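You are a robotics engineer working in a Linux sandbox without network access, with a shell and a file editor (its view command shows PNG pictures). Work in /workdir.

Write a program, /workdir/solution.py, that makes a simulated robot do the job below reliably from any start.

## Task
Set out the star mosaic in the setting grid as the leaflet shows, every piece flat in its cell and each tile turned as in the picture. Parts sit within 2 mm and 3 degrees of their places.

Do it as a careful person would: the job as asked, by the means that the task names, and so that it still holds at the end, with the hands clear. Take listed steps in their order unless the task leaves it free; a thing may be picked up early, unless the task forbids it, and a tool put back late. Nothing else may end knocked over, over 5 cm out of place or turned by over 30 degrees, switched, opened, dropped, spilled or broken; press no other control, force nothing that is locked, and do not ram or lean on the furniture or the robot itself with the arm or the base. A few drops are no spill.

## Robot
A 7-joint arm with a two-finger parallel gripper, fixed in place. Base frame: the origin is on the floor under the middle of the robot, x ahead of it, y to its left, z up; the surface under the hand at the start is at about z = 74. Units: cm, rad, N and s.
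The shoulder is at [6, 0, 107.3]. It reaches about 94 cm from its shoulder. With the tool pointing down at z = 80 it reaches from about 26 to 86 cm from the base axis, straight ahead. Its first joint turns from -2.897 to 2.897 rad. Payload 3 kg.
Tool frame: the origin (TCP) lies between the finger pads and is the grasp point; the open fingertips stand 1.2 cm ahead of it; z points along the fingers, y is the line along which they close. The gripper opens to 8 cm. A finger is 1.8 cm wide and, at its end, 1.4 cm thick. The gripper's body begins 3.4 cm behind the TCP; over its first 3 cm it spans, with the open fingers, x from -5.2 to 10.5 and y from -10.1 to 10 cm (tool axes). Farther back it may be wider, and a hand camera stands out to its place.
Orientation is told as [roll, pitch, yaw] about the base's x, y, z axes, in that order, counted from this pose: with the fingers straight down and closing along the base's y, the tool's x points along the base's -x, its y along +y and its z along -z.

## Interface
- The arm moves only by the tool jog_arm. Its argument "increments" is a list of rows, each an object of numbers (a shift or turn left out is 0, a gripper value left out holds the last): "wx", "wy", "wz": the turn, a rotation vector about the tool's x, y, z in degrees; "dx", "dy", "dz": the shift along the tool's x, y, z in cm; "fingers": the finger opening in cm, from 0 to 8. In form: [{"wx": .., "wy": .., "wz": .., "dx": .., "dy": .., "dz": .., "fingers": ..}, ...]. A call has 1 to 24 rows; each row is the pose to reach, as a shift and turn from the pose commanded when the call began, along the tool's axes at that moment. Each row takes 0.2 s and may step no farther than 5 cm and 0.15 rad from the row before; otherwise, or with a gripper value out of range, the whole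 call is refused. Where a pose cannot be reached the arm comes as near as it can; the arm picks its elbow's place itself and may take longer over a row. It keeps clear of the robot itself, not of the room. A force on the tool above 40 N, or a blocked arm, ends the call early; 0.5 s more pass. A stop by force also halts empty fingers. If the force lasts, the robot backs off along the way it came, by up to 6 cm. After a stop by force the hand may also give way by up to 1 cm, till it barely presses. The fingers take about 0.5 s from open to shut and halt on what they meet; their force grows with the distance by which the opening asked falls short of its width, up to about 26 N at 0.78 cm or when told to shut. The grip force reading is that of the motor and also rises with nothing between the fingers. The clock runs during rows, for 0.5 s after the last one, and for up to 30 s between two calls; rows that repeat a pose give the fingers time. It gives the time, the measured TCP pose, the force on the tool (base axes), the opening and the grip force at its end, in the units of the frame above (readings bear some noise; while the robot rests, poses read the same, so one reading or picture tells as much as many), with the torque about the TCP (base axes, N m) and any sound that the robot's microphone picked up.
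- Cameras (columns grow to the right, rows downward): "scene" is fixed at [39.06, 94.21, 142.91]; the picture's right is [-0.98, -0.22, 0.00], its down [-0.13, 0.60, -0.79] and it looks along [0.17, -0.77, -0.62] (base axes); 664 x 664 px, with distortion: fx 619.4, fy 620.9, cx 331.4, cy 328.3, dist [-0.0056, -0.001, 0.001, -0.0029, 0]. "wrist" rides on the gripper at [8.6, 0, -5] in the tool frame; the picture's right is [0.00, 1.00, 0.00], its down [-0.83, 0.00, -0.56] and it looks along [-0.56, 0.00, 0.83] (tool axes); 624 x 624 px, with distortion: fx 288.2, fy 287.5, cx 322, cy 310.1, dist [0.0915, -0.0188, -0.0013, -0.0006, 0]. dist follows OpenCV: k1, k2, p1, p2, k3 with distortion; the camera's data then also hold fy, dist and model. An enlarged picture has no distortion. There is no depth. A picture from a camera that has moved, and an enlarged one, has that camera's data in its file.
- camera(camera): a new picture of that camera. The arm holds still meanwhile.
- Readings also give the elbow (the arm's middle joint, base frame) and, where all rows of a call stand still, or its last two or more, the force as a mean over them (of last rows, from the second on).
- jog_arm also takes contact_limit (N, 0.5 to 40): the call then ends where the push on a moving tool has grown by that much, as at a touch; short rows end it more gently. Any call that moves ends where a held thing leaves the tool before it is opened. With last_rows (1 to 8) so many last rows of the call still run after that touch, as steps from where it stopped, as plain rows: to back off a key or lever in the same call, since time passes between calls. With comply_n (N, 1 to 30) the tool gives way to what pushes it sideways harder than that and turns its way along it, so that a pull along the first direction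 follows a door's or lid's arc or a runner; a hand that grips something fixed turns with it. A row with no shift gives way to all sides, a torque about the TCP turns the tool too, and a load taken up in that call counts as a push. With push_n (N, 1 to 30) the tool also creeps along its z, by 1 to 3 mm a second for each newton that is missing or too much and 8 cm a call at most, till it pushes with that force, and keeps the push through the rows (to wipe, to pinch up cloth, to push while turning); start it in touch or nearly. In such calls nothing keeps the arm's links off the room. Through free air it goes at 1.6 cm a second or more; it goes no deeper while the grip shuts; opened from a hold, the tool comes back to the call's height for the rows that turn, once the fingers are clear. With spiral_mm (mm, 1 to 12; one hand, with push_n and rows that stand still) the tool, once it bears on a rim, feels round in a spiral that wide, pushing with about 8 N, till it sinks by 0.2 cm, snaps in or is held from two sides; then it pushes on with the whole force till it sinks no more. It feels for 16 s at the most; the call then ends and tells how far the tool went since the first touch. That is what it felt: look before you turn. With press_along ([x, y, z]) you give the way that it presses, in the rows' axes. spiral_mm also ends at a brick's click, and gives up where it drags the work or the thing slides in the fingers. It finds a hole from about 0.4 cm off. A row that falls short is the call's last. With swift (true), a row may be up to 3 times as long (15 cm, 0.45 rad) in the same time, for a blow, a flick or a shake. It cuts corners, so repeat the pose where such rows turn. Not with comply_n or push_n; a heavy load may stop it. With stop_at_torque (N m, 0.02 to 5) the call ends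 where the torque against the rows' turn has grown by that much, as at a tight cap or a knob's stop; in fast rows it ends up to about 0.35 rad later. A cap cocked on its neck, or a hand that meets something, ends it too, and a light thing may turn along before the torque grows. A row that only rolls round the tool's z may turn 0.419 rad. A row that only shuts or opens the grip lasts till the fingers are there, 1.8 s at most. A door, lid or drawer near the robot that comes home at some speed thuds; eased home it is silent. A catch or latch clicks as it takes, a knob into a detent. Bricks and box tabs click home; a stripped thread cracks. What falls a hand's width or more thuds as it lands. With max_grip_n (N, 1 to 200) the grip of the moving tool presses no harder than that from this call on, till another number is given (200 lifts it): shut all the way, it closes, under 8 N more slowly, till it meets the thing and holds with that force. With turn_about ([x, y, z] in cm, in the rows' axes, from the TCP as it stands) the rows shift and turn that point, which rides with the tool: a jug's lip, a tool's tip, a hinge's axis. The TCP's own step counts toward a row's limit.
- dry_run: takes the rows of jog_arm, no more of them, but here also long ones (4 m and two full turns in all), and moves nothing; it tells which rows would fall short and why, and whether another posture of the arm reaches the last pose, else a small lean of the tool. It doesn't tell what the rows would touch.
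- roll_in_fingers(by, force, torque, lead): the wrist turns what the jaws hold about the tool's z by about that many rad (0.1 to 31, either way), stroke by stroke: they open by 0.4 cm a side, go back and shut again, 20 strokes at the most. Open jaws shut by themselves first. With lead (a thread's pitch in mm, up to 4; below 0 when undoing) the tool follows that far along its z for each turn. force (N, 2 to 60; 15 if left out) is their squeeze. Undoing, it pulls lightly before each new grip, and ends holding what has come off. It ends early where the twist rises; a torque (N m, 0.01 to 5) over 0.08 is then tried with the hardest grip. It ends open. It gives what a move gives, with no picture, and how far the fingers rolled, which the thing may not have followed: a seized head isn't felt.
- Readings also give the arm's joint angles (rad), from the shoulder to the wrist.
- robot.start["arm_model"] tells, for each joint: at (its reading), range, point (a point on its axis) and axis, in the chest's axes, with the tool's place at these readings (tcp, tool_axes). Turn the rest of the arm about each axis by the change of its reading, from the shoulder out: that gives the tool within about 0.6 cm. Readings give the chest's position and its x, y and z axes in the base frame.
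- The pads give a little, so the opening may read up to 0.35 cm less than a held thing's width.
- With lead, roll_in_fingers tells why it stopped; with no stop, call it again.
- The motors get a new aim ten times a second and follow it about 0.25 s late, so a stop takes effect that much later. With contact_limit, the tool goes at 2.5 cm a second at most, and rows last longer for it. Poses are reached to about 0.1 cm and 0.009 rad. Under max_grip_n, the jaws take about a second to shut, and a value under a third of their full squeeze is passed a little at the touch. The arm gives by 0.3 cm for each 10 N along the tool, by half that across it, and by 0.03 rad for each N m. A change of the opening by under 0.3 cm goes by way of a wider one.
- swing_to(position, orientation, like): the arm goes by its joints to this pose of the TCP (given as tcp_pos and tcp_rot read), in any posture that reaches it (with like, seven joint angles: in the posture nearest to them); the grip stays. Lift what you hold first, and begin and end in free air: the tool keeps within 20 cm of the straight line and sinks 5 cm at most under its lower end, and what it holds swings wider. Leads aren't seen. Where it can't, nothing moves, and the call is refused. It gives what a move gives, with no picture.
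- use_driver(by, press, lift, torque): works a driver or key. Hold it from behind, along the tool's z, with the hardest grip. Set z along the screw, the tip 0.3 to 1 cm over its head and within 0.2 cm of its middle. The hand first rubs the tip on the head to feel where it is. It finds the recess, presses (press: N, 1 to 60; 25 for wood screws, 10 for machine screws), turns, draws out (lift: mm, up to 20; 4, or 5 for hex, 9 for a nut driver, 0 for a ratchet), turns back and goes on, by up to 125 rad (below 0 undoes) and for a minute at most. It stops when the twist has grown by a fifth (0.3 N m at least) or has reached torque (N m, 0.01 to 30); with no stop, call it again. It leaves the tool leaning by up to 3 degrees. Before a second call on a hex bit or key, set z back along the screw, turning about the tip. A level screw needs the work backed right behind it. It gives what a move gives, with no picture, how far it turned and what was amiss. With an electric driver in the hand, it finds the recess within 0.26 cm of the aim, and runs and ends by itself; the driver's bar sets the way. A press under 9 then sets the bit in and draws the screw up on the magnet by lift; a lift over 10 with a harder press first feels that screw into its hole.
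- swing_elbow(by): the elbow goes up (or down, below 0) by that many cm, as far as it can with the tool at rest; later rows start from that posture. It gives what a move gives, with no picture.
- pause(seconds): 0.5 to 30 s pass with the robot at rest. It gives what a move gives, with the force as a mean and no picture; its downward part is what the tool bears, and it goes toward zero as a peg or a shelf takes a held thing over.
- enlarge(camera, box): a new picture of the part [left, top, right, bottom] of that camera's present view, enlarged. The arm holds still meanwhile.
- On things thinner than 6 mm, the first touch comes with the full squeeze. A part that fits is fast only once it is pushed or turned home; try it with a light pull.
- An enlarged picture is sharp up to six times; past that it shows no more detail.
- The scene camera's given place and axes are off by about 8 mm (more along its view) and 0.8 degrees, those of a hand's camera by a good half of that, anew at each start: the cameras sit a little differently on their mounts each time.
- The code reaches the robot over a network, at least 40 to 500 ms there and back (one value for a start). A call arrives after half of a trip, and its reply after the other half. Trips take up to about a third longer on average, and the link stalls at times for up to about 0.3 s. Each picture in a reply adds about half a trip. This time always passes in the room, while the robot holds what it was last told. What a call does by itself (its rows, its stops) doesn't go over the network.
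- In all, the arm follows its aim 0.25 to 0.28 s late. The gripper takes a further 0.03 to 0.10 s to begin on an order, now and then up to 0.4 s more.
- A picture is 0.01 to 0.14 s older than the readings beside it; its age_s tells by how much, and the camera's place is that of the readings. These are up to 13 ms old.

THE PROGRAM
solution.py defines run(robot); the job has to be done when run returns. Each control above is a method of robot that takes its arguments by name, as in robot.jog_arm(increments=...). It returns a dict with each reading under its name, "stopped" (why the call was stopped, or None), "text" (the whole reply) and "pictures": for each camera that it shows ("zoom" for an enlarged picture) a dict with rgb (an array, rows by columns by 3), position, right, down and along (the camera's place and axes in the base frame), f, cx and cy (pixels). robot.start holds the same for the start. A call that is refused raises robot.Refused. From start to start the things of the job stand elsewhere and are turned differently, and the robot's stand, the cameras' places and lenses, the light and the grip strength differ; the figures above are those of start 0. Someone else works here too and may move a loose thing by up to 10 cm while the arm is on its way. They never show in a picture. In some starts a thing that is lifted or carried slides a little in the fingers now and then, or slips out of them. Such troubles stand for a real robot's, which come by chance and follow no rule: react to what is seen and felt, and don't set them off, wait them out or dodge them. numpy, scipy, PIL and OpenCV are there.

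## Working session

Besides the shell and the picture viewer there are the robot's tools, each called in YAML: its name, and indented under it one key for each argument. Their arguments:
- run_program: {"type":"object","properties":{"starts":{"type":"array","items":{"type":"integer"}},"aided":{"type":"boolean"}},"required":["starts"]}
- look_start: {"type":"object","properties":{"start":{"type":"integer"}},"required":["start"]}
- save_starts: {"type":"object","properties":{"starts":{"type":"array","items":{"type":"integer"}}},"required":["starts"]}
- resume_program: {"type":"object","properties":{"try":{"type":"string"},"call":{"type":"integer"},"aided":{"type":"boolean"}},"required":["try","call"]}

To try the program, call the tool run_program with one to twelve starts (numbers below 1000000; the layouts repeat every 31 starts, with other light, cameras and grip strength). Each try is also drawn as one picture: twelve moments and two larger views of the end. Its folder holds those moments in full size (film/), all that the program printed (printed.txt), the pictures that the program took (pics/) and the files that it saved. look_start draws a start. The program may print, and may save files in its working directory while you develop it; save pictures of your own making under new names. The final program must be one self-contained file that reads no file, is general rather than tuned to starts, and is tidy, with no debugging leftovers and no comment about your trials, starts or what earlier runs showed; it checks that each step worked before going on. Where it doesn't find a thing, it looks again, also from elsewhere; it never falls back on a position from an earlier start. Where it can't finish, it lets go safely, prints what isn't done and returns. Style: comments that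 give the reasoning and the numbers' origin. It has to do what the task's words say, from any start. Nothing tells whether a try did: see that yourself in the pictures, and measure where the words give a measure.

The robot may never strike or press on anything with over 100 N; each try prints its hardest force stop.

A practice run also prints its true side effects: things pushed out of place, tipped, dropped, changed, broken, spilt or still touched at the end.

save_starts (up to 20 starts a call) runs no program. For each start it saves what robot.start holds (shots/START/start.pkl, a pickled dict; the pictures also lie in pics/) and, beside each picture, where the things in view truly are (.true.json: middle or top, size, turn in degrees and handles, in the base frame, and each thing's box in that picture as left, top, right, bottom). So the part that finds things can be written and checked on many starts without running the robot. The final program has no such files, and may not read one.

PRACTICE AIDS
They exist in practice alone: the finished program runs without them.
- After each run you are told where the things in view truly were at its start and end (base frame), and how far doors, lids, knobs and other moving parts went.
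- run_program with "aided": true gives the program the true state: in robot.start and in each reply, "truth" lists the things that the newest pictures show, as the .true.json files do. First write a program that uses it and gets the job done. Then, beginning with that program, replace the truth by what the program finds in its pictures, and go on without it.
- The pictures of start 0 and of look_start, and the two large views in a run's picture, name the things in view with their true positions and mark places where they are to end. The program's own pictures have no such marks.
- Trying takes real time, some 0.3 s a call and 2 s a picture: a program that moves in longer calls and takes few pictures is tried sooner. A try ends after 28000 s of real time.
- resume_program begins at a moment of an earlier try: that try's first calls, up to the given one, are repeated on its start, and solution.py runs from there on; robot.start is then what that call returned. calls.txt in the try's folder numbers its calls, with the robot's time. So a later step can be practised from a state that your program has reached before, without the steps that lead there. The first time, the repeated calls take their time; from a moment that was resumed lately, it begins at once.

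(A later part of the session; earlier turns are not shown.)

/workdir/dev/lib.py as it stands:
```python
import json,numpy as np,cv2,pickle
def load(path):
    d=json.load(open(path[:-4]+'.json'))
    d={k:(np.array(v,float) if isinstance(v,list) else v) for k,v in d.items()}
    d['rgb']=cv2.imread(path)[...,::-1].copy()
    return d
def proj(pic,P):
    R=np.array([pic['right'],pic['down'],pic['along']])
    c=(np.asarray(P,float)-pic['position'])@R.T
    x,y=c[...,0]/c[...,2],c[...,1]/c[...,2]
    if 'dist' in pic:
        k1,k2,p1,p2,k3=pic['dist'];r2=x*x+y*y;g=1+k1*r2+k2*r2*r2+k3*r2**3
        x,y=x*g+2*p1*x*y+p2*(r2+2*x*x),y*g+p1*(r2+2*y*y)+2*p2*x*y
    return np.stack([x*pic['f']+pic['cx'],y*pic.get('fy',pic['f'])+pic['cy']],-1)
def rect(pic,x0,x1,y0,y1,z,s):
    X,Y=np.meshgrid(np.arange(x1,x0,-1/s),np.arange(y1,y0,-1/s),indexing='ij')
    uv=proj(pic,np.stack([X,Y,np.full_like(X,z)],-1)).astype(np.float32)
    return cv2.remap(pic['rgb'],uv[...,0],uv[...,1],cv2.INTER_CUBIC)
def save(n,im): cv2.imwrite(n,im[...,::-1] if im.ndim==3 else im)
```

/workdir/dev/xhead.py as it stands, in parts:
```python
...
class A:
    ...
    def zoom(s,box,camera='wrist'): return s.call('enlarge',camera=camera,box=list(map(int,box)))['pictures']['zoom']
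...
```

```bash
cd /workdir; cat dev/parts/3_pieces.py; cat tmp/g2.py; cat tmp/p1.py; cat tmp/p2.py
```

```text
# ---------------------------------------------------------------- the pieces

# Colours as they come out once the picture is balanced on the grid's grey.
GREY = 130.0
BLUE, ORANGE, CREAM, RED = np.array([(40, 62, 125), (181, 130, 35), (205, 192, 172), (154, 69, 43)])
ANY = np.zeros(3)

# How freely a fit may shift and turn a piece, along and about the piece's own axes.
LYING = np.array([1, 1, 1e-4, 1e-5, 1e-5, 0.3])
FREE = np.array([1, 1, 1, 0.2, 0.2, 0.3])


def colour_classes(top):
    """How much each pixel of a map looks like each glaze, from 0 to 1.

    Balanced, warm is 0.3 on wood, 0 on the grid, 0.1 on cream, 0.7 on orange and -0.5 on
    blue; red is 0.15 on wood and 0.37 on red. Cream is 2.2 times as light as wood, the
    grid 1.4 times and a strip 0.4 times. The limits leave room for shadow and glare.
    """
    wood = top.seen & (abs(top.warm - 0.3) < 0.08) & (top.red < 0.2)
    grey = top.seen & (abs(top.warm) < 0.04)
    levels = np.r_[top.light[wood], top.light[grey] / 1.4]
    light = top.light / (np.median(levels) if len(levels) else GREY / 1.4)
    neutral = ramp(top.warm, 0.22, 0.15) * ramp(top.warm, -0.2, -0.1)
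    tinted = np.maximum(ramp(top.warm, 0.015, 0.055), ramp(light, 1.7, 2.0))
    classes = {"blue": ramp(top.warm, -0.06, -0.22),
               "orange": ramp(top.warm, 0.38, 0.5) * ramp(top.red, 0.3, 0.25) * ramp(light, 0.5, 0.8),
               "red": ramp(top.red, 0.18, 0.26),
               "cream": neutral * tinted * ramp(light, 0.9, 1.25),
               "black": neutral * (0.45 + 0.55 * ramp(light, 0.95, 0.65))}
    return {name: share * top.seen for name, share in classes.items()}


def pattern(kind, x, y):
    """Where a piece shows which glaze, and a band just round it."""
    a, b = HALF[kind]
    out = np.maximum(abs(x) - a, abs(y) - b)
    face = ramp(out, 0.0, -0.25)
    if kind == "sun":
        radius = np.hypot(x - a, y - b)
        parts = {"orange": radius < SUN_DISC - 0.1, "blue": radius > SUN_RING + 0.1}
    elif kind == "point":
        parts = {"blue": x + y > 0.15, "cream": x + y < -0.15}
    elif kind == "diamond":
        parts = {"red": abs(x) + abs(y) < DIAMOND - 0.15, "cream": abs(x) + abs(y) > DIAMOND + 0.2}
    else:
        parts = {"black": True}
    # A strip's side is as black as its top, so the band keeps farther off.
    near = 0.6 if kind == "strip" else 0.15
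    band = (out > near) & (out < near + 0.6)
    return {name: face * part for name, part in parts.items()}, band


def spot_pieces(view, frame, half, kinds=tuple(HALF)):
    """Pieces whose top lies near a frame's plane, by their patterns; good to about 0.3 cm."""
    top = Map(view, frame, half, 4.0)
    radius = int(13 * top.scale)
    shares = {name: correlator(share, radius) for name, share in colour_classes(top).items()}
    found = []
    for kind in kinds:
        period = 2 * np.pi / len(SAME_TURNS[kind])
        step = np.radians(2.5 if kind == "strip" else 7.5)
        best, best_yaw = np.zeros(top.seen.shape), np.zeros(top.seen.shape)
        for yaw in np.arange(0, period, step):
            parts, band = pattern(kind, *top.stencil(np.hypot(*HALF[kind]) + 1.6, yaw))
            score = 1.0
            for name, part in parts.items():
                weight = 0.9 if kind == "strip" else 0.35
                score = score * np.clip(shares[name](unit_sum(part) - weight * unit_sum(band)), 0, 1)
            score = score ** (1 / len(parts))
            best_yaw[score > best] = yaw
            best = np.maximum(best, score)
        peaks = (best == ndimage.maximum_filter(best, 9)) & (best > 0.4)
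        found += [Piece(kind, flat(top.point(index), yaw_of(frame) + best_yaw[tuple(index)]),
                        best[tuple(index)]) for index in np.argwhere(peaks)]
    return distinct(found)


def overlap(a, b):
    """Whether two finds claim the same room."""
    return any(np.isfinite(one.top_at(other.pose[:3, 3], 0.6)) for one, other in ((a, b), (b, a)))


def distinct(pieces):
    """The pieces, best first, without those that overlap a better one."""
    kept = []
    for piece in sorted(pieces, key=lambda piece: -piece.score):
        if not any(overlap(piece, other) for other in kept):
            kept.append(piece)
    return kept


def edges(kind, eye, feet):
    """Points on the edges that an eye sees, all in the piece's frame.

    Returns the points, their tangents, the change of colour towards the tangent's left
    (zero where any will do) and the number of the edge each lies on. With feet, the lower
    edges of the sides that face the eye count too.
    """
    a, b = HALF[kind]
    lines = []

    def line(start, end, z, change):
        start, end = np.r_[start, z], np.r_[end, z]
        length = np.linalg.norm(end - start)
        count = int(np.clip(length / 0.25, 8, 36))
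        share = np.linspace(0.22 / length, 1 - 0.22 / length, count)[:, None]
        lines.append((start + share * (end - start), np.tile((end - start) / length, (count, 1)), change))

    corners = np.array([(a, b), (-a, b), (-a, -b), (a, -b)])
    for start, end in zip(corners, np.roll(corners, -1, 0)):
        middle = (start + end) / 2
        faces_eye = (eye[:2] - middle) @ middle > 0
        if not (faces_eye and feet and kind == "strip"):
            line(start, end, 0, ANY)
        if faces_eye and feet:
            line(start, end, -THICK, ANY)
    if kind == "point":
        line((-a, b), (a, -b), 0, BLUE - CREAM)
    elif kind == "diamond":
        tips = DIAMOND * np.array([(1, 0), (0, 1), (-1, 0), (0, -1)])
        for start, end in zip(tips, np.roll(tips, -1, 0)):
            line(start, end, 0, RED - CREAM)
    elif kind == "sun":
        angle = np.linspace(np.pi + 0.1, 1.5 * np.pi - 0.1, 18)
        ray = np.c_[np.cos(angle), np.sin(angle), 0 * angle]
        for radius, change in ((SUN_DISC, ORANGE - CREAM), (SUN_RING, CREAM - BLUE)):
            lines.append(((a, b, 0) + radius * ray, np.cross((0, 0, 1), ray), change))
    counts = [len(points) for points, _, _ in lines]
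    return (np.vstack([points for points, _, _ in lines]), np.vstack([way for _, way, _ in lines]),
            np.repeat([change for _, _, change in lines], counts, 0),
            np.repeat(np.arange(len(lines)), counts))


Trace = namedtuple("Trace", "view points normals pixels strength scale line")


def trace_edges(view, kind, where, window, feet):
    """Where the picture shows a piece's edges, searched within window cm across each."""
    points, tangents, changes, line = edges(kind, (inverse(where) @ view.camera)[:3, 3], feet)
    world = place_points(where, points)
    pixels = view.project(world)
    along = view.project(place_points(where, points + 0.08 * tangents)) - pixels
    # Pictures run clockwise, so the tangent's left on the top face is (dy, -dx) there.
    normals = along[:, ::-1] * (1, -1) / (np.linalg.norm(along, axis=1, keepdims=True) + 1e-9)
    scale = view.focal[0] / np.linalg.norm(world - view.camera[:3, 3], axis=1)
    reach = np.maximum(window * scale, 2.0)
    step = max(0.5, reach.max() / 24)
    count = int(np.ceil((reach.max() + 3) / step))
    offsets = np.arange(-count, count + 1) * step
    across = pixels[:, None] + offsets[:, None] * normals[:, None]
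    samples = [view.sample(across + shift * along[:, None]) for shift in (-1.5, -0.5, 0.5, 1.5)]
    colours = np.mean([colour for colour, _ in samples], 0)
    seen = np.all([clear for _, clear in samples], 0)
    blur = max(1.0, 0.012 * np.median(scale), step)
    slope = ndimage.gaussian_filter1d(colours, blur / step, 1, order=1) * 2.5 * blur / step
    slope /= ndimage.gaussian_filter1d(colours.mean(-1), 2 * blur / step, 1)[..., None] + 30
    size = np.linalg.norm(changes, axis=1)
    strength = np.where(size[:, None] > 0, np.einsum("ijk,ik->ij", slope, changes / (size[:, None] + 1e-9)),
                        np.linalg.norm(slope, axis=-1))
    strength *= ndimage.minimum_filter1d(seen, 2 * int(2 / step + 0.5) + 1, 1)
    peak = np.zeros(strength.shape, bool)
    peak[:, 1:-1] = (strength[:, 1:-1] > strength[:, :-2]) & (strength[:, 1:-1] >= strength[:, 2:])
    closeness = np.clip(1 - 0.7 * (offsets / reach[:, None]) ** 2, 0, 1) * (abs(offsets) <= reach[:, None])
    merit = np.sqrt(np.maximum(strength, 0)) * closeness * peak
    at = np.clip(merit.argmax(1), 1, 2 * count - 1)
    rows = np.arange(len(at))
    before, here, after = (strength[rows, at + shift] for shift in (-1, 0, 1))
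    between = np.clip(0.5 * (before - after) / np.minimum(before - 2 * here + after, -1e-9), -0.5, 0.5)
    pixels = pixels + (offsets[at] + between * step)[:, None] * normals
    keep = np.all(seen | (abs(offsets) > 3), 1)
    return Trace(view, points[keep], normals[keep], pixels[keep],
                 (here * (merit[rows, at] > 0))[keep], scale[keep], line[keep])


def fit_piece(views, kind, start, spread, windows=(0.4, 0.25, 0.15, 0.1), feet=False):
    """Fits a piece's edges to the pictures. Its score is the share of them that were met."""
    def errors(where):
        return np.concatenate([np.sum((t.view.project(place_points(where, t.points)) - t.pixels)
                                      * t.normals, 1) for t in traces])

    def moved(x):
        return start @ pose(x[:3], x[3:])

    x = np.zeros(6)
    for window in windows:
        traces = [trace_edges(view, kind, moved(x), window, feet) for view in views]
        strength, scale = (np.concatenate([getattr(t, name) for t in traces]) for name in ("strength", "scale"))
        if len(strength) < 30:
            return Piece(kind, start, 0.0)
        # Steps under 6 % of the brightness are grain. An edge is met within 0.03 cm or 0.7 px.
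        trust = ramp(strength, 0.06, 0.25)
        noise = np.maximum(0.03 * scale, 0.7)
        for _ in range(3):
            error = errors(moved(x))
            slopes = np.stack([(errors(moved(x + 1e-4 * unit)) - error) / 1e-4 for unit in np.eye(6)], 1)
            weight = trust / noise ** 2 / (1 + (error / np.maximum(noise, 0.3 * window * scale)) ** 2) ** 2
            normal = slopes.T @ (weight[:, None] * slopes) + np.diag(spread ** -2.0)
            x -= np.linalg.solve(normal, slopes.T @ (weight * error) + x / spread ** 2)
    met = ramp(strength, 0.05, 0.1) * ramp(abs(errors(moved(x))) / noise, 2.0, 1.0)
    # Each edge counts alike, or a strip's short ends would have no say.
    line = np.concatenate([t.line + 20 * n for n, t in enumerate(traces)])
    shares = [met[line == n].mean() for n in np.unique(line) if np.sum(line == n) >= 4]
    return Piece(kind, moved(x), np.mean(shares))


def pattern_match(view, piece):
    """How well a piece's face shows the glazes of its kind, from 0 to 1."""
    top = Map(view, piece.pose, np.add(HALF[piece.kind], 3), 6.0)
    classes = colour_classes(top)
    x, y, _ = np.moveaxis(place_points(inverse(piece.pose), top.points), -1, 0)
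    parts, _ = pattern(piece.kind, x, y)
    return min(np.sum(classes[name] * part) / max(np.sum(top.seen * part), 0.3 * part.sum())
               for name, part in parts.items())


import sys,time,glob;sys.path.insert(0,'dev')
import lib,pickle
from sol import *
np.set_printoptions(precision=3,suppress=True,linewidth=200)
M=pose((8.6,0,-5.12))@pose(turn=Rotation.from_euler('xyz',[-34.2,0,90],degrees=True).as_rotvec())
def views_of(run):
    vs=[]
    for f in sorted(glob.glob(f'runs/{run}/pics/*wrist.png'))[1:]:
        p=lib.load(f);v=View(p,tool=camera_pose(p)@inverse(M));v.hide_hand(8);vs.append(v)
    return vs
def cal(vs,floor=74.8):
    grid=flat((68,10,74.8))
    sights=[]
    for i,v in enumerate(vs):
        sc,g=max((find_grid(v,raised(grid,h),20,np.radians(np.arange(-3,3.1,1))) for h in (-.9,-.3,.3,.9,1.5)),key=lambda a:a[0])
        for k,pt in enumerate(screw_points(raised(g,-.3))):
            px=find_screw(v,pt,.7)
            if px is not None: sights.append((i,k,px))
    m,g,e=calibrate(vs,sights,grid)
    for v in vs: v.camera=v.stated@m
    sights=[(i,k,px) for i,v in enumerate(vs) for k,pt in enumerate(screw_points(g)) for px in [find_screw(v,pt,.35)] if px is not None]
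    m,g2,e2=calibrate(vs,sights,g,floor)
    for v in vs: v.camera=v.stated@m
    return m,g2,e,e2,g
if __name__=='__main__':
  for run in ('007_start1','007_start7','007_start13','007_start17','004_start4'):
    t=time.time()
    al=views_of(run);vs=al[2:] if run[2]=='7' else al[1:8]
    m,g,e,e2,g0=cal(vs)
    print(run,time.time()-t,m[:3,3],np.degrees(turn_of(m)),g0[2,3],g[:3,3],np.degrees(yaw_of(g)));print(e.round(1));print(e2.round(2))
    white=np.median(Map(vs[0],g,10,2).rgb,(0,1));print(white)
    for v in al[:3]:
        v.camera=v.stated@m;v.rgb*=130/white
        c=find_card(v,raised(g,-PLATE+.2))
        print(c and (c[0][:2,3],np.degrees(yaw_of(c[0])).round(1),c[1].round(1)))
import sys,json;sys.path.insert(0,'tmp')
from g2 import *
cals=pickle.load(open('tmp/cals.pkl','rb'))
def truth(s):
    t={}
    for c in ('scene','wrist'):
        for th in json.load(open(f'shots/{s}/pics/000_{c}.true.json'))['things']: t[tuple(th['centre'])]=th
    return [Piece(th['name'].split()[0].replace('border','strip'),flat(np.add(th['centre'],(0,0,.5)),np.radians(th['yaw']))) for th in t.values()]
if __name__=='__main__':
  acc={k:[] for k in HALF}
  for s in (1,7,13,17):
    m,g,white=cals[f'007_start{s}']
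    for v in views_of(f'007_start{s}'):
        v.camera=v.stated@m;v.rgb*=130/white
        for p in truth(s):
            if p.kind=='strip':continue
            t=Map(v,p.pose,3.2,40)
            d=v.camera[:3,3]-p.pose[:3,3]
            if t.seen.all() and d[2]/np.linalg.norm(d)>.72: acc[p.kind].append(t.rgb)
  ims=[np.median(acc[k],0) for k in ('sun','point','diamond')]
  lib.save('tmp/a.png',np.hstack(ims).astype(np.uint8))
  for k,name,ij in (('sun','c1',(70,70)),('sun','c2',(186,186)),('sun','c3',(50,206)),('sun','c4',(206,50)),('point','a',(80,128)),('point','b',(176,128)),('diamond','red',(128,128)),('diamond','cream',(70,70)),('diamond','wood',(3,3))):
      c=np.array([a[ij] for a in acc[k]])+2
      q=lambda x:np.percentile(x,[2,15,50,85,98])
      print(k,name,np.median(c,0).round(),'warm',q((c[:,0]-c[:,2])/(c[:,0]+c[:,2])),'red',q((c[:,0]-c[:,1])/(c[:,0]+c[:,1])),'L',q(c.mean(1)).round())
import sys,json;sys.path.insert(0,'tmp')
from p1 import *
for s in (1,7,13,17):
    m,g,white=cals[f'007_start{s}']
    tr=truth(s)
    for v in views_of(f'007_start{s}')[:2]:
        v.camera=v.stated@m;v.rgb*=130/white;v.clear[2:-2,2:-2]=1;v.hide_hand(8)
        t=time.time()
        ps=spot_pieces(v,flat((62,v.camera[1,3],75)),(27,36))
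        t1=time.time()-t;o=[]
        for p in ps:
            q=fit_piece([v],p.kind,p.pose,LYING,feet=p.kind=='strip')
            n=min(tr,key=lambda a:apart(a.pose,q.pose))
            e=misfit(q.pose,n.pose@flat((0,0,0),np.pi),p.kind)
            o.append('%s %.2f/%.2f/%.2f %s'%(p.kind[:3],p.score,q.score,pattern_match(v,q),'%.2f,%.1f'%(e[0],np.degrees(e[1])) if e[0]<2 and n.kind==p.kind else '@%s'%q.pose[:2,3].round()))
        print(s,'%.1f %.1f'%(t1,time.time()-t),len(ps),' | '.join(o))
```

```bash
cd /workdir; cat dev/xhead.py; cat dev/lib.py; cat solution.py | tail -120
```

```text
import numpy as np, cv2, pickle, math
from scipy.spatial.transform import Rotation as Rot
R0=np.diag([-1.,1,-1])
def rmat(rpy): return Rot.from_euler('xyz',rpy).as_matrix()@R0
class A:
    def __init__(s,robot):
        s.r=robot; s.last=robot.start; s.log=[]; s.f=8
    def call(s,name,**k):
        r=getattr(s.r,name)(**k)
        if 'tcp_pos' in r: s.last=r
        s.log.append((name,k,{a:b for a,b in r.items() if a!='pictures'},{c:{a:b for a,b in p.items() if a!='rgb'} for c,p in r.get('pictures',{}).items()}))
        pickle.dump(s.log,open('log.pkl','wb'))
        return r
    @property
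    def p(s): return np.array(s.last['tcp_pos'])
    @property
    def R(s): return rmat(s.last['tcp_rot'])
    def go(s,p,rpy=None,fingers=None,step=4.,hold=0,**k):
        R=s.R if rpy is None else rmat(rpy)
        d=s.R.T@(np.array(p)-s.p); w=Rot.from_matrix(s.R.T@R).as_rotvec()
        n=max(1,int(np.ceil(max(np.linalg.norm(d)/step,np.linalg.norm(w)/0.14))))
        rows=[]
        for i in list(range(1,n+1))+[n]*hold:
            t=i/n; r=dict(zip(('dx','dy','dz','wx','wy','wz'),map(float,np.r_[d*t,np.degrees(w)*t])))
            if fingers is not None: r['fingers']=fingers
            rows.append(r)
        r=s.call('jog_arm',increments=rows,**k)
        print('go',np.round(p,2),rpy,'->',r['tcp_pos'],r['tcp_rot'],'F',r['wrist_force'],'gap',r['finger_gap'],r['grip_force'],r['stopped'],'t',r['time'])
        return r
    def swing(s,p,rpy):
        r=s.call('swing_to',position=list(map(float,p)),orientation=list(map(float,rpy)))
        print('swing',p,rpy,'->',r['tcp_pos'],r['tcp_rot'],r['joint angles'],r['stopped'],'t',r['time'])
    def cam(s): return s.call('camera',camera='wrist')['pictures']['wrist']
    def zoom(s,box,camera='wrist'): return s.call('enlarge',camera=camera,box=list(map(int,box)))['pictures']['zoom']
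def proj(pic,P):
    R=np.array([pic['right'],pic['down'],pic['along']])
    c=(np.asarray(P,float)-pic['position'])@R.T
    x,y=c[...,0]/c[...,2],c[...,1]/c[...,2]
    if 'dist' in pic:
        k1,k2,p1,p2,k3=pic['dist'];r2=x*x+y*y;g=1+k1*r2+k2*r2*r2+k3*r2**3
        x,y=x*g+2*p1*x*y+p2*(r2+2*x*x),y*g+p1*(r2+2*y*y)+2*p2*x*y
    return np.stack([x*pic['f']+pic['cx'],y*pic.get('fy',pic['f'])+pic['cy']],-1)
class B(A):
    def __init__(s,robot):
        A.__init__(s,robot); s.cp=s.p; s.cR=s.R
    def swing(s,p,rpy):
        A.swing(s,p,rpy); s.cp=np.array(p,float); s.cR=rmat(rpy)
    def go(s,p,rpy=None,fingers=None,step=4.,hold=0,ease=False,**k):
        R=s.cR if rpy is None else rmat(rpy)
        d=s.cR.T@(np.array(p)-s.cp); w=Rot.from_matrix(s.cR.T@R).as_rotvec()
        n=max(1,int(np.ceil(max(np.linalg.norm(d)/step,np.linalg.norm(w)/0.14)*(1.6 if ease else 1))))
        rows=[]
        for i in list(range(1,n+1))+[n]*hold:
            t=i/n
            if ease: t=.5-.5*np.cos(np.pi*t)
            r=dict(zip(('dx','dy','dz','wx','wy','wz'),map(float,np.r_[d*t,np.degrees(w)*t])))
            if fingers is not None: r['fingers']=fingers
            rows.append(r)
        r=s.call('jog_arm',increments=rows,**k)
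        t=1
        if r['stopped'] and d@d>1e-6: t=(s.p-s.cp)@(s.cR@d)/(d@d)
        s.cp=s.cp+s.cR@d*t; s.cR=s.cR@Rot.from_rotvec(w*t).as_matrix()
        s.rep('go %s n%d'%(np.round(p,2),len(rows)),r)
        return r
    def rep(s,t,r):
        print(t,'z',r['tcp_pos'][2],'err',np.round(s.p-s.cp,2),np.round(Rot.from_matrix(s.R@s.cR.T).as_rotvec(),3),'F',r['wrist_force'],'gap',r['finger_gap'],r['grip_force'],(r['stopped'] or '')[:60],'t',r['time'])
    def pause(s,t=.5):
        r=s.call('pause',seconds=t); s.rep('  pause',r)
import json,numpy as np,cv2,pickle
def load(path):
    d=json.load(open(path[:-4]+'.json'))
    d={k:(np.array(v,float) if isinstance(v,list) else v) for k,v in d.items()}
    d['rgb']=cv2.imread(path)[...,::-1].copy()
    return d
def proj(pic,P):
    R=np.array([pic['right'],pic['down'],pic['along']])
    c=(np.asarray(P,float)-pic['position'])@R.T
    x,y=c[...,0]/c[...,2],c[...,1]/c[...,2]
    if 'dist' in pic:
        k1,k2,p1,p2,k3=pic['dist'];r2=x*x+y*y;g=1+k1*r2+k2*r2*r2+k3*r2**3
        x,y=x*g+2*p1*x*y+p2*(r2+2*x*x),y*g+p1*(r2+2*y*y)+2*p2*x*y
    return np.stack([x*pic['f']+pic['cx'],y*pic.get('fy',pic['f'])+pic['cy']],-1)
def rect(pic,x0,x1,y0,y1,z,s):
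    X,Y=np.meshgrid(np.arange(x1,x0,-1/s),np.arange(y1,y0,-1/s),indexing='ij')
    uv=proj(pic,np.stack([X,Y,np.full_like(X,z)],-1)).astype(np.float32)
    return cv2.remap(pic['rgb'],uv[...,0],uv[...,1],cv2.INTER_CUBIC)
def save(n,im): cv2.imwrite(n,im[...,::-1] if im.ndim==3 else im)
import numpy as np, cv2, pickle, math
from scipy.spatial.transform import Rotation as Rot
R0=np.diag([-1.,1,-1])
def rmat(rpy): return Rot.from_euler('xyz',rpy).as_matrix()@R0
class A:
    def __init__(s,robot):
        s.r=robot; s.last=robot.start; s.log=[]; s.f=8
    def call(s,name,**k):
        r=getattr(s.r,name)(**k)
        if 'tcp_pos' in r: s.last=r
        s.log.append((name,k,{a:b for a,b in r.items() if a!='pictures'},{c:{a:b for a,b in p.items() if a!='rgb'} for c,p in r.get('pictures',{}).items()}))
        pickle.dump(s.log,open('log.pkl','wb'))
        return r
    @property
    def p(s): return np.array(s.last['tcp_pos'])
    @property
    def R(s): return rmat(s.last['tcp_rot'])
    def go(s,p,rpy=None,fingers=None,step=4.,hold=0,**k):
        R=s.R if rpy is None else rmat(rpy)
        d=s.R.T@(np.array(p)-s.p); w=Rot.from_matrix(s.R.T@R).as_rotvec()
        n=max(1,int(np.ceil(max(np.linalg.norm(d)/step,np.linalg.norm(w)/0.14))))
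        rows=[]
        for i in list(range(1,n+1))+[n]*hold:
            t=i/n; r=dict(zip(('dx','dy','dz','wx','wy','wz'),map(float,np.r_[d*t,np.degrees(w)*t])))
            if fingers is not None: r['fingers']=fingers
            rows.append(r)
        r=s.call('jog_arm',increments=rows,**k)
        print('go',np.round(p,2),rpy,'->',r['tcp_pos'],r['tcp_rot'],'F',r['wrist_force'],'gap',r['finger_gap'],r['grip_force'],r['stopped'],'t',r['time'])
        return r
    def swing(s,p,rpy):
        r=s.call('swing_to',position=list(map(float,p)),orientation=list(map(float,rpy)))
        print('swing',p,rpy,'->',r['tcp_pos'],r['tcp_rot'],r['joint angles'],r['stopped'],'t',r['time'])
    def cam(s): return s.call('camera',camera='wrist')['pictures']['wrist']
    def zoom(s,box,camera='wrist'): return s.call('enlarge',camera=camera,box=list(map(int,box)))['pictures']['zoom']
def proj(pic,P):
    R=np.array([pic['right'],pic['down'],pic['along']])
    c=(np.asarray(P,float)-pic['position'])@R.T
    x,y=c[...,0]/c[...,2],c[...,1]/c[...,2]
    if 'dist' in pic:
        k1,k2,p1,p2,k3=pic['dist'];r2=x*x+y*y;g=1+k1*r2+k2*r2*r2+k3*r2**3
        x,y=x*g+2*p1*x*y+p2*(r2+2*x*x),y*g+p1*(r2+2*y*y)+2*p2*x*y
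    return np.stack([x*pic['f']+pic['cx'],y*pic.get('fy',pic['f'])+pic['cy']],-1)
class B(A):
    def __init__(s,robot):
        A.__init__(s,robot); s.cp=s.p; s.cR=s.R
    def swing(s,p,rpy):
        A.swing(s,p,rpy); s.cp=np.array(p,float); s.cR=rmat(rpy)
    def go(s,p,rpy=None,fingers=None,step=4.,hold=0,ease=False,**k):
        R=s.cR if rpy is None else rmat(rpy)
        d=s.cR.T@(np.array(p)-s.cp); w=Rot.from_matrix(s.cR.T@R).as_rotvec()
        n=max(1,int(np.ceil(max(np.linalg.norm(d)/step,np.linalg.norm(w)/0.14)*(1.6 if ease else 1))))
        rows=[]
        for i in list(range(1,n+1))+[n]*hold:
            t=i/n
            if ease: t=.5-.5*np.cos(np.pi*t)
            r=dict(zip(('dx','dy','dz','wx','wy','wz'),map(float,np.r_[d*t,np.degrees(w)*t])))
            if fingers is not None: r['fingers']=fingers
            rows.append(r)
        r=s.call('jog_arm',increments=rows,**k)
        t=1
        if r['stopped'] and d@d>1e-6: t=(s.p-s.cp)@(s.cR@d)/(d@d)
        s.cp=s.cp+s.cR@d*t; s.cR=s.cR@Rot.from_rotvec(w*t).as_matrix()
        s.rep('go %s n%d'%(np.round(p,2),len(rows)),r)
        return r
    def rep(s,t,r):
        print(t,'z',r['tcp_pos'][2],'err',np.round(s.p-s.cp,2),np.round(Rot.from_matrix(s.R@s.cR.T).as_rotvec(),3),'F',r['wrist_force'],'gap',r['finger_gap'],r['grip_force'],(r['stopped'] or '')[:60],'t',r['time'])
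    def pause(s,t=.5):
        r=s.call('pause',seconds=t); s.rep('  pause',r)
def run(robot):
    a=B(robot)
    G=np.array([68.,10.])
    r=robot.dry_run(increments=[{'dx':-10},{'dx':-70},{'dx':-10,'wz':170}]); print(r)
    r=robot.dry_run(increments=[{'dx':-3}]); print(r)
    for u,v,h,yaw in ((-13,30,104,0),(-13,-30,104,0),(-6,0,100,0),(-7,3,90,0),(3,-4,94,1.57),(2,-3,93,2.9),(-3,5,93,-1.57)):
        a.go([G[0]+u,G[1]+v,h],[0,0,yaw if yaw!=-1.57 else .6],ease=False)
        if yaw==-1.57: a.go([G[0]+u,G[1]+v,h],[0,0,yaw])
        a.go(a.cp); a.cam()
```

View /workdir/start0/pics/000_scene.png

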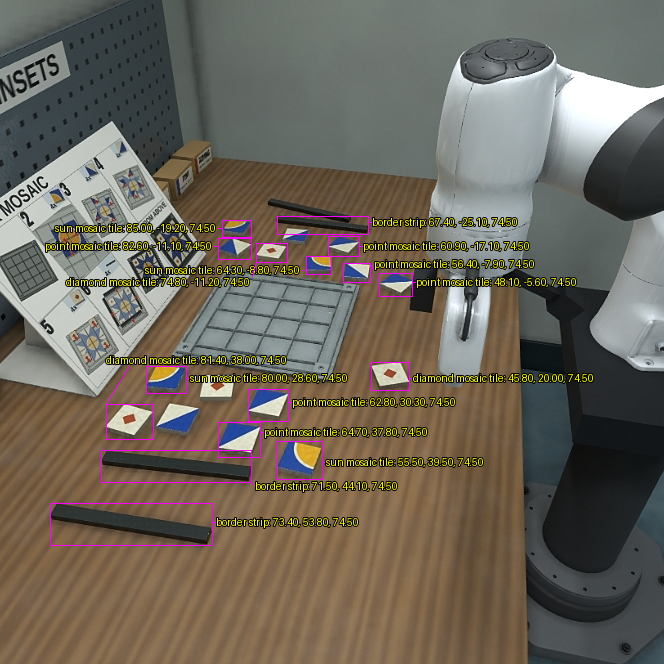

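View /workdir/start0/pics/000_wrist.png

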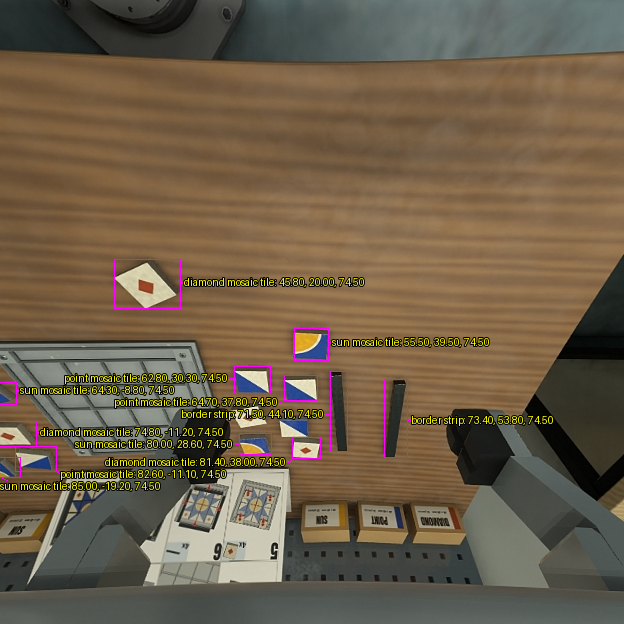

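```bash
cd /workdir; ls runs/006_start4 runs/006_start4/pics; cat runs/006_start4/calls.txt | head -120; ls runs/004_start4/pics runs/003_start4/pics runs/005_start4/pics
```

```text
runs/006_start4:
calls.txt
film
film.png
log.pkl
pics
printed.txt
solution.py

runs/006_start4/pics:
000_scene.json
000_scene.png
000_wrist.json
000_wrist.png
003_wrist.json
003_wrist.png
010_wrist.json
010_wrist.png
011_zoom.json
011_zoom.png
013_wrist.json
013_wrist.png
017_wrist.json
017_wrist.png
019_wrist.json
019_wrist.png
026_wrist.json
026_wrist.png
027_zoom.json
027_zoom.png
029_wrist.json
029_wrist.png
033_wrist.json
033_wrist.png
035_wrist.json
035_wrist.png
042_wrist.json
042_wrist.png
043_zoom.json
043_zoom.png
045_wrist.json
045_wrist.png
049_wrist.json
049_wrist.png
052_wrist.json
052_wrist.png
058_wrist.json
058_wrist.png
059_zoom.json
059_zoom.png
062_wrist.json
062_wrist.png
065_wrist.json
065_wrist.png
068_wrist.json
068_wrist.png
074_wrist.json
074_wrist.png
075_zoom.json
075_zoom.png
078_wrist.json
078_wrist.png
081_wrist.json
081_wrist.png
084_wrist.json
084_wrist.png
090_wrist.json
090_wrist.png
092_wrist.json
092_wrist.png
096_wrist.json
096_wrist.png
099_wrist.json
099_wrist.png
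102_wrist.json
102_wrist.png
105_wrist.json
105_wrist.png
107_wrist.json
107_wrist.png
108_scene.json
108_scene.png
111_wrist.json
111_wrist.png
116_wrist.json
116_wrist.png
118_wrist.json
118_wrist.png
119_scene.json
119_scene.png
1 1.9 s jog_arm
2 4.4 s jog_arm
3 4.7 s camera
4 7.0 s jog_arm
5 8.6 s jog_arm
6 10.1 s jog_arm
7 12.7 s jog_arm
8 13.0 s camera
9 13.6 s enlarge
10 16.8 s jog_arm
11 17.1 s camera
12 18.6 s jog_arm
13 20.0 s jog_arm
14 20.4 s camera
15 23.0 s jog_arm
16 23.3 s camera
17 25.6 s jog_arm
18 27.2 s jog_arm
19 29.4 s jog_arm
20 32.4 s jog_arm
21 32.7 s camera
22 33.3 s enlarge
23 36.9 s jog_arm
24 37.3 s camera
25 43.5 s jog_arm
26 45.0 s jog_arm
27 45.3 s camera
28 47.9 s jog_arm
29 48.3 s camera
30 50.5 s jog_arm
31 52.2 s jog_arm
32 53.7 s jog_arm
33 58.3 s jog_arm
34 58.6 s camera
35 59.2 s enlarge
36 62.2 s jog_arm
37 62.5 s camera
38 64.1 s jog_arm
39 65.4 s jog_arm
40 65.7 s camera
41 70.0 s jog_arm
42 70.3 s camera
43 72.5 s jog_arm
44 74.2 s jog_arm
45 75.6 s jog_arm
46 79.5 s jog_arm
47 79.8 s camera
48 80.3 s enlarge
49 83.3 s jog_arm
50 83.7 s camera
51 85.3 s jog_arm
52 86.8 s jog_arm
53 87.2 s camera
54 91.7 s jog_arm
55 92.0 s camera
56 94.3 s jog_arm
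57 95.9 s jog_arm
58 97.4 s jog_arm
59 100.6 s jog_arm
60 101.0 s camera
61 101.5 s enlarge
62 105.1 s jog_arm
63 105.4 s camera
64 107.0 s jog_arm
65 108.5 s jog_arm
66 108.8 s camera
67 114.1 s jog_arm
68 114.4 s camera
69 116.6 s jog_arm
70 118.3 s jog_arm
71 119.8 s jog_arm
72 124.8 s jog_arm
73 125.1 s camera
74 128.7 s jog_arm
75 129.1 s camera
76 130.7 s jog_arm
77 132.1 s jog_arm
78 132.5 s camera
79 134.5 s jog_arm
80 138.0 s jog_arm
81 138.4 s camera
82 140.3 s jog_arm
83 140.7 s camera
84 143.1 s jog_arm
85 144.8 s jog_arm
86 145.1 s camera
87 146.9 s jog_arm
88 147.3 s camera
89 147.8 s camera
90 149.8 s jog_arm
91 152.9 s jog_arm
92 153.2 s camera
93 157.1 s jog_arm
94 158.7 s jog_arm
95 160.4 s jog_arm
96 160.8 s camera
97 164.2 s jog_arm
98 164.6 s camera
99 165.1 s camera
runs/003_start4/pics:
000_scene.json
000_scene.png
000_wrist.json
000_wrist.png
001_zoom.json
001_zoom.png
002_zoom.json
002_zoom.png
003_zoom.json
003_zoom.png
004_zoom.json
004_zoom.png
005_zoom.json
005_zoom.png
007_wrist.json
007_wrist.png
008_zoom.json
008_zoom.png
011_wrist.json
011_wrist.png
012_zoom.json
012_zoom.png

runs/004_start4/pics:
000_scene.json
000_scene.png
000_wrist.json
000_wrist.png
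002_wrist.json
002_wrist.png
004_zoom.json
004_zoom.png
006_zoom.json
006_zoom.png
007_zoom.json
007_zoom.png
008_zoom.json
008_zoom.png
010_wrist.json
010_wrist.png
013_wrist.json
013_wrist.png
015_wrist.json
015_wrist.png
018_wrist.json
018_wrist.png
020_wrist.json
020_wrist.png
023_wrist.json
023_wrist.png
025_wrist.json
025_wrist.png
027_wrist.json
027_wrist.png
028_zoom.json
028_zoom.png
031_wrist.json
031_wrist.png
032_zoom.json
032_zoom.png

runs/005_start4/pics:
000_scene.json
000_scene.png
000_wrist.json
000_wrist.png
041_wrist.json
041_wrist.png
042_zoom.json
042_zoom.png
043_zoom.json
043_zoom.png
044_zoom.json
044_zoom.png
045_zoom.json
045_zoom.png
049_wrist.json
049_wrist.png
050_zoom.json
050_zoom.png
051_zoom.json
051_zoom.png
052_zoom.json
052_zoom.png
053_zoom.json
053_zoom.png
057_wrist.json
057_wrist.png
058_zoom.json
058_zoom.png
059_zoom.json
059_zoom.png
060_zoom.json
060_zoom.png
061_zoom.json
061_zoom.png
065_wrist.json
065_wrist.png
066_zoom.json
066_zoom.png
067_zoom.json
067_zoom.png
068_zoom.json
068_zoom.png
069_zoom.json
069_zoom.png
073_wrist.json
073_wrist.png
074_zoom.json
074_zoom.png
075_zoom.json
075_zoom.png
076_zoom.json
076_zoom.png
080_wrist.json
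080_wrist.png
081_zoom.json
081_zoom.png
082_zoom.json
082_zoom.png
```

```bash
cd /workdir; cat tmp/mont.py; sed -n '/^def run/,$p' runs/006_start4/solution.py; python3 - <<'E'
import cv2,numpy as np
n=['003_wrist','010_wrist','011_zoom','013_wrist','017_wrist','035_wrist','042_wrist','049_wrist','084_wrist','090_wrist','092_wrist','096_wrist']
ims=[cv2.resize(cv2.imread(f'runs/006_start4/pics/{k}.png'),(468,468),interpolation=cv2.INTER_AREA) for k in n]
cv2.imwrite('tmp/a.png',np.vstack([np.hstack(ims[i:i+4]) for i in (0,4,8)]))
E
```

```text
import pickle,numpy as np,cv2,json
ims=[]
for s in range(20):
    d=pickle.load(open(f'shots/{s}/start.pkl','rb'))
    p=d['pictures']['scene'];w=d['pictures']['wrist']
    print(s,d['tcp_pos'],d['chest position'],p['position'],p['along'],p['f'],p['rgb'].shape,w['f'],w['rgb'].shape, w['dist'])
    ims.append(cv2.resize(p['rgb'][...,::-1],(500,500),interpolation=cv2.INTER_AREA))
for k in range(2):
    a=ims[k*9:k*9+9]
    cv2.imwrite(f'tmp/m{k}.png',np.vstack([np.hstack(a[i*3:i*3+3]) for i in range(3)]))
def run(robot):
    a=B(robot)
    G=np.array([68.23,10.02])
    def move(src,yaw,dst,dyaw,w=4.8,off=0,depth=.35):
        y=np.radians(yaw); d=np.array([np.cos(y),np.sin(y)]); src=np.array(src)-off*d
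        a.go([*src,80.5],[0,0,y],fingers=w+1.0,ease=True); a.cam()
        a.go([*src,76.22-depth],step=1.,hold=1)
        a.go(a.cp,fingers=0,hold=2)
        a.go([*src,79],step=1.5)
        y=np.radians(dyaw); d=np.array([np.cos(y),np.sin(y)]); dst=G+dst-off*d
        a.go([*dst,78.2],[0,0,y],ease=True,hold=1); a.cam()
        if w>3: a.zoom([190,290,450,550])
        a.go([*dst,76.3],step=.15,contact_limit=3)
        a.cam()
        a.go(a.cp,fingers=w+.6,hold=1)
        a.go([*dst,81],step=2); a.cam()
    a.go([55,5,85],[0,0,0])
    move([63.9,-11.0],-13,[-2.6,-2.6],0)
    move([46.8,1.5],-16,[-2.6,2.6],0)
    move([48.7,20.8],0,[2.6,-2.6],90)
    move([46.1,36.3],28,[2.6,2.6],0)
    move([62.1,39.3],-5+90,[-7.8,2.7],90,depth=.25)
    move([66.8,45.6],-7,[-11.5,0],90,w=1.8,off=1)
    a.go([70,0,90],[0,0,1.57],fingers=6)
    y=np.radians(8)
    R=Rot.from_euler('z',y)*Rot.from_euler('y',-.45)*Rot.from_euler('z',np.pi)
    rpy=R.as_euler('xyz')
    a.go([78,-16,88],rpy); a.cam()
    a.go([86.8,-15.9,79],rpy); a.cam(); print(a.last['joint angles'])
    a.go([86.8,-15.9,75.65],rpy,step=.5,contact_limit=5); print(a.last['joint angles'])
    a.go(a.cp,fingers=0,hold=2); a.cam()
    a.go([86.5,-15.9,79],step=1);a.cam(); a.call('camera',camera='scene')
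    a.go([76,-15.9,79],ease=True)
    a.go([52,-8,79],ease=True);a.cam()
    a.go([52,-8,75.3],step=.3,contact_limit=3)
    a.go(a.cp,fingers=6,hold=1)
    a.go([52,-8,85]);a.cam()
    a.go([62,10,95],[0,0,0],fingers=8);a.cam();a.call('camera',camera='scene')
```

View /workdir/tmp/a.png

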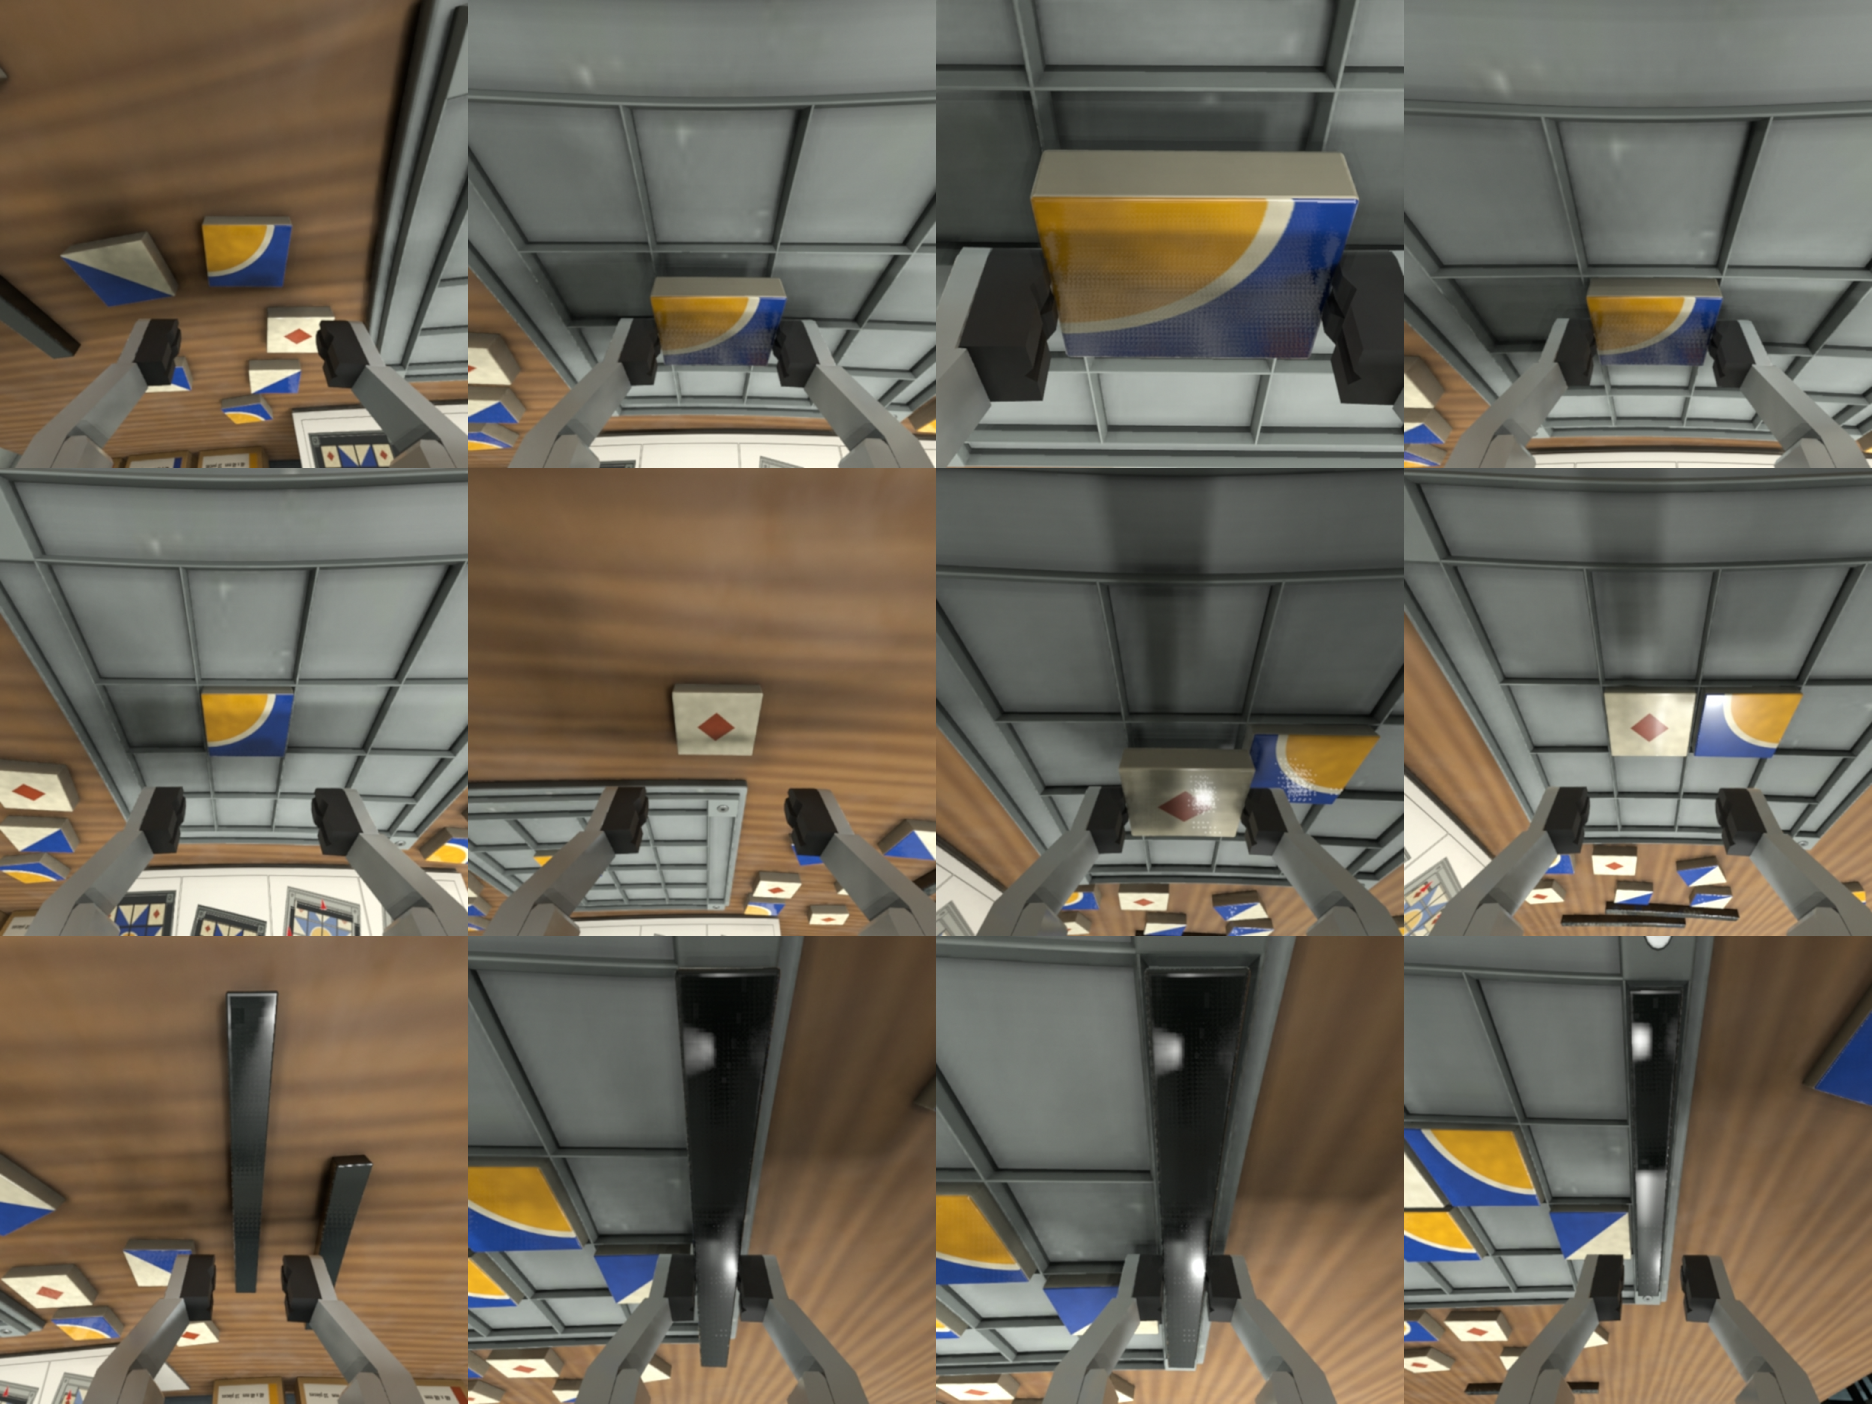

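```bash
cd /workdir; python3 - <<'E'
import cv2,numpy as np,glob
fs=sorted(glob.glob('runs/003_start4/pics/*zoom.png'))+sorted(glob.glob('runs/004_start4/pics/00[4-8]*zoom.png'))
print(fs)
ims=[cv2.resize(cv2.imread(f),(468,468),interpolation=cv2.INTER_AREA) for f in fs]
while len(ims)%4: ims.append(ims[0]*0)
cv2.imwrite('tmp/a.png',np.vstack([np.hstack(ims[i:i+4]) for i in range(0,len(ims),4)]))
E
```

```text
['runs/003_start4/pics/001_zoom.png', 'runs/003_start4/pics/002_zoom.png', 'runs/003_start4/pics/003_zoom.png', 'runs/003_start4/pics/004_zoom.png', 'runs/003_start4/pics/005_zoom.png', 'runs/003_start4/pics/008_zoom.png', 'runs/003_start4/pics/012_zoom.png', 'runs/004_start4/pics/004_zoom.png', 'runs/004_start4/pics/006_zoom.png', 'runs/004_start4/pics/007_zoom.png', 'runs/004_start4/pics/008_zoom.png']
```

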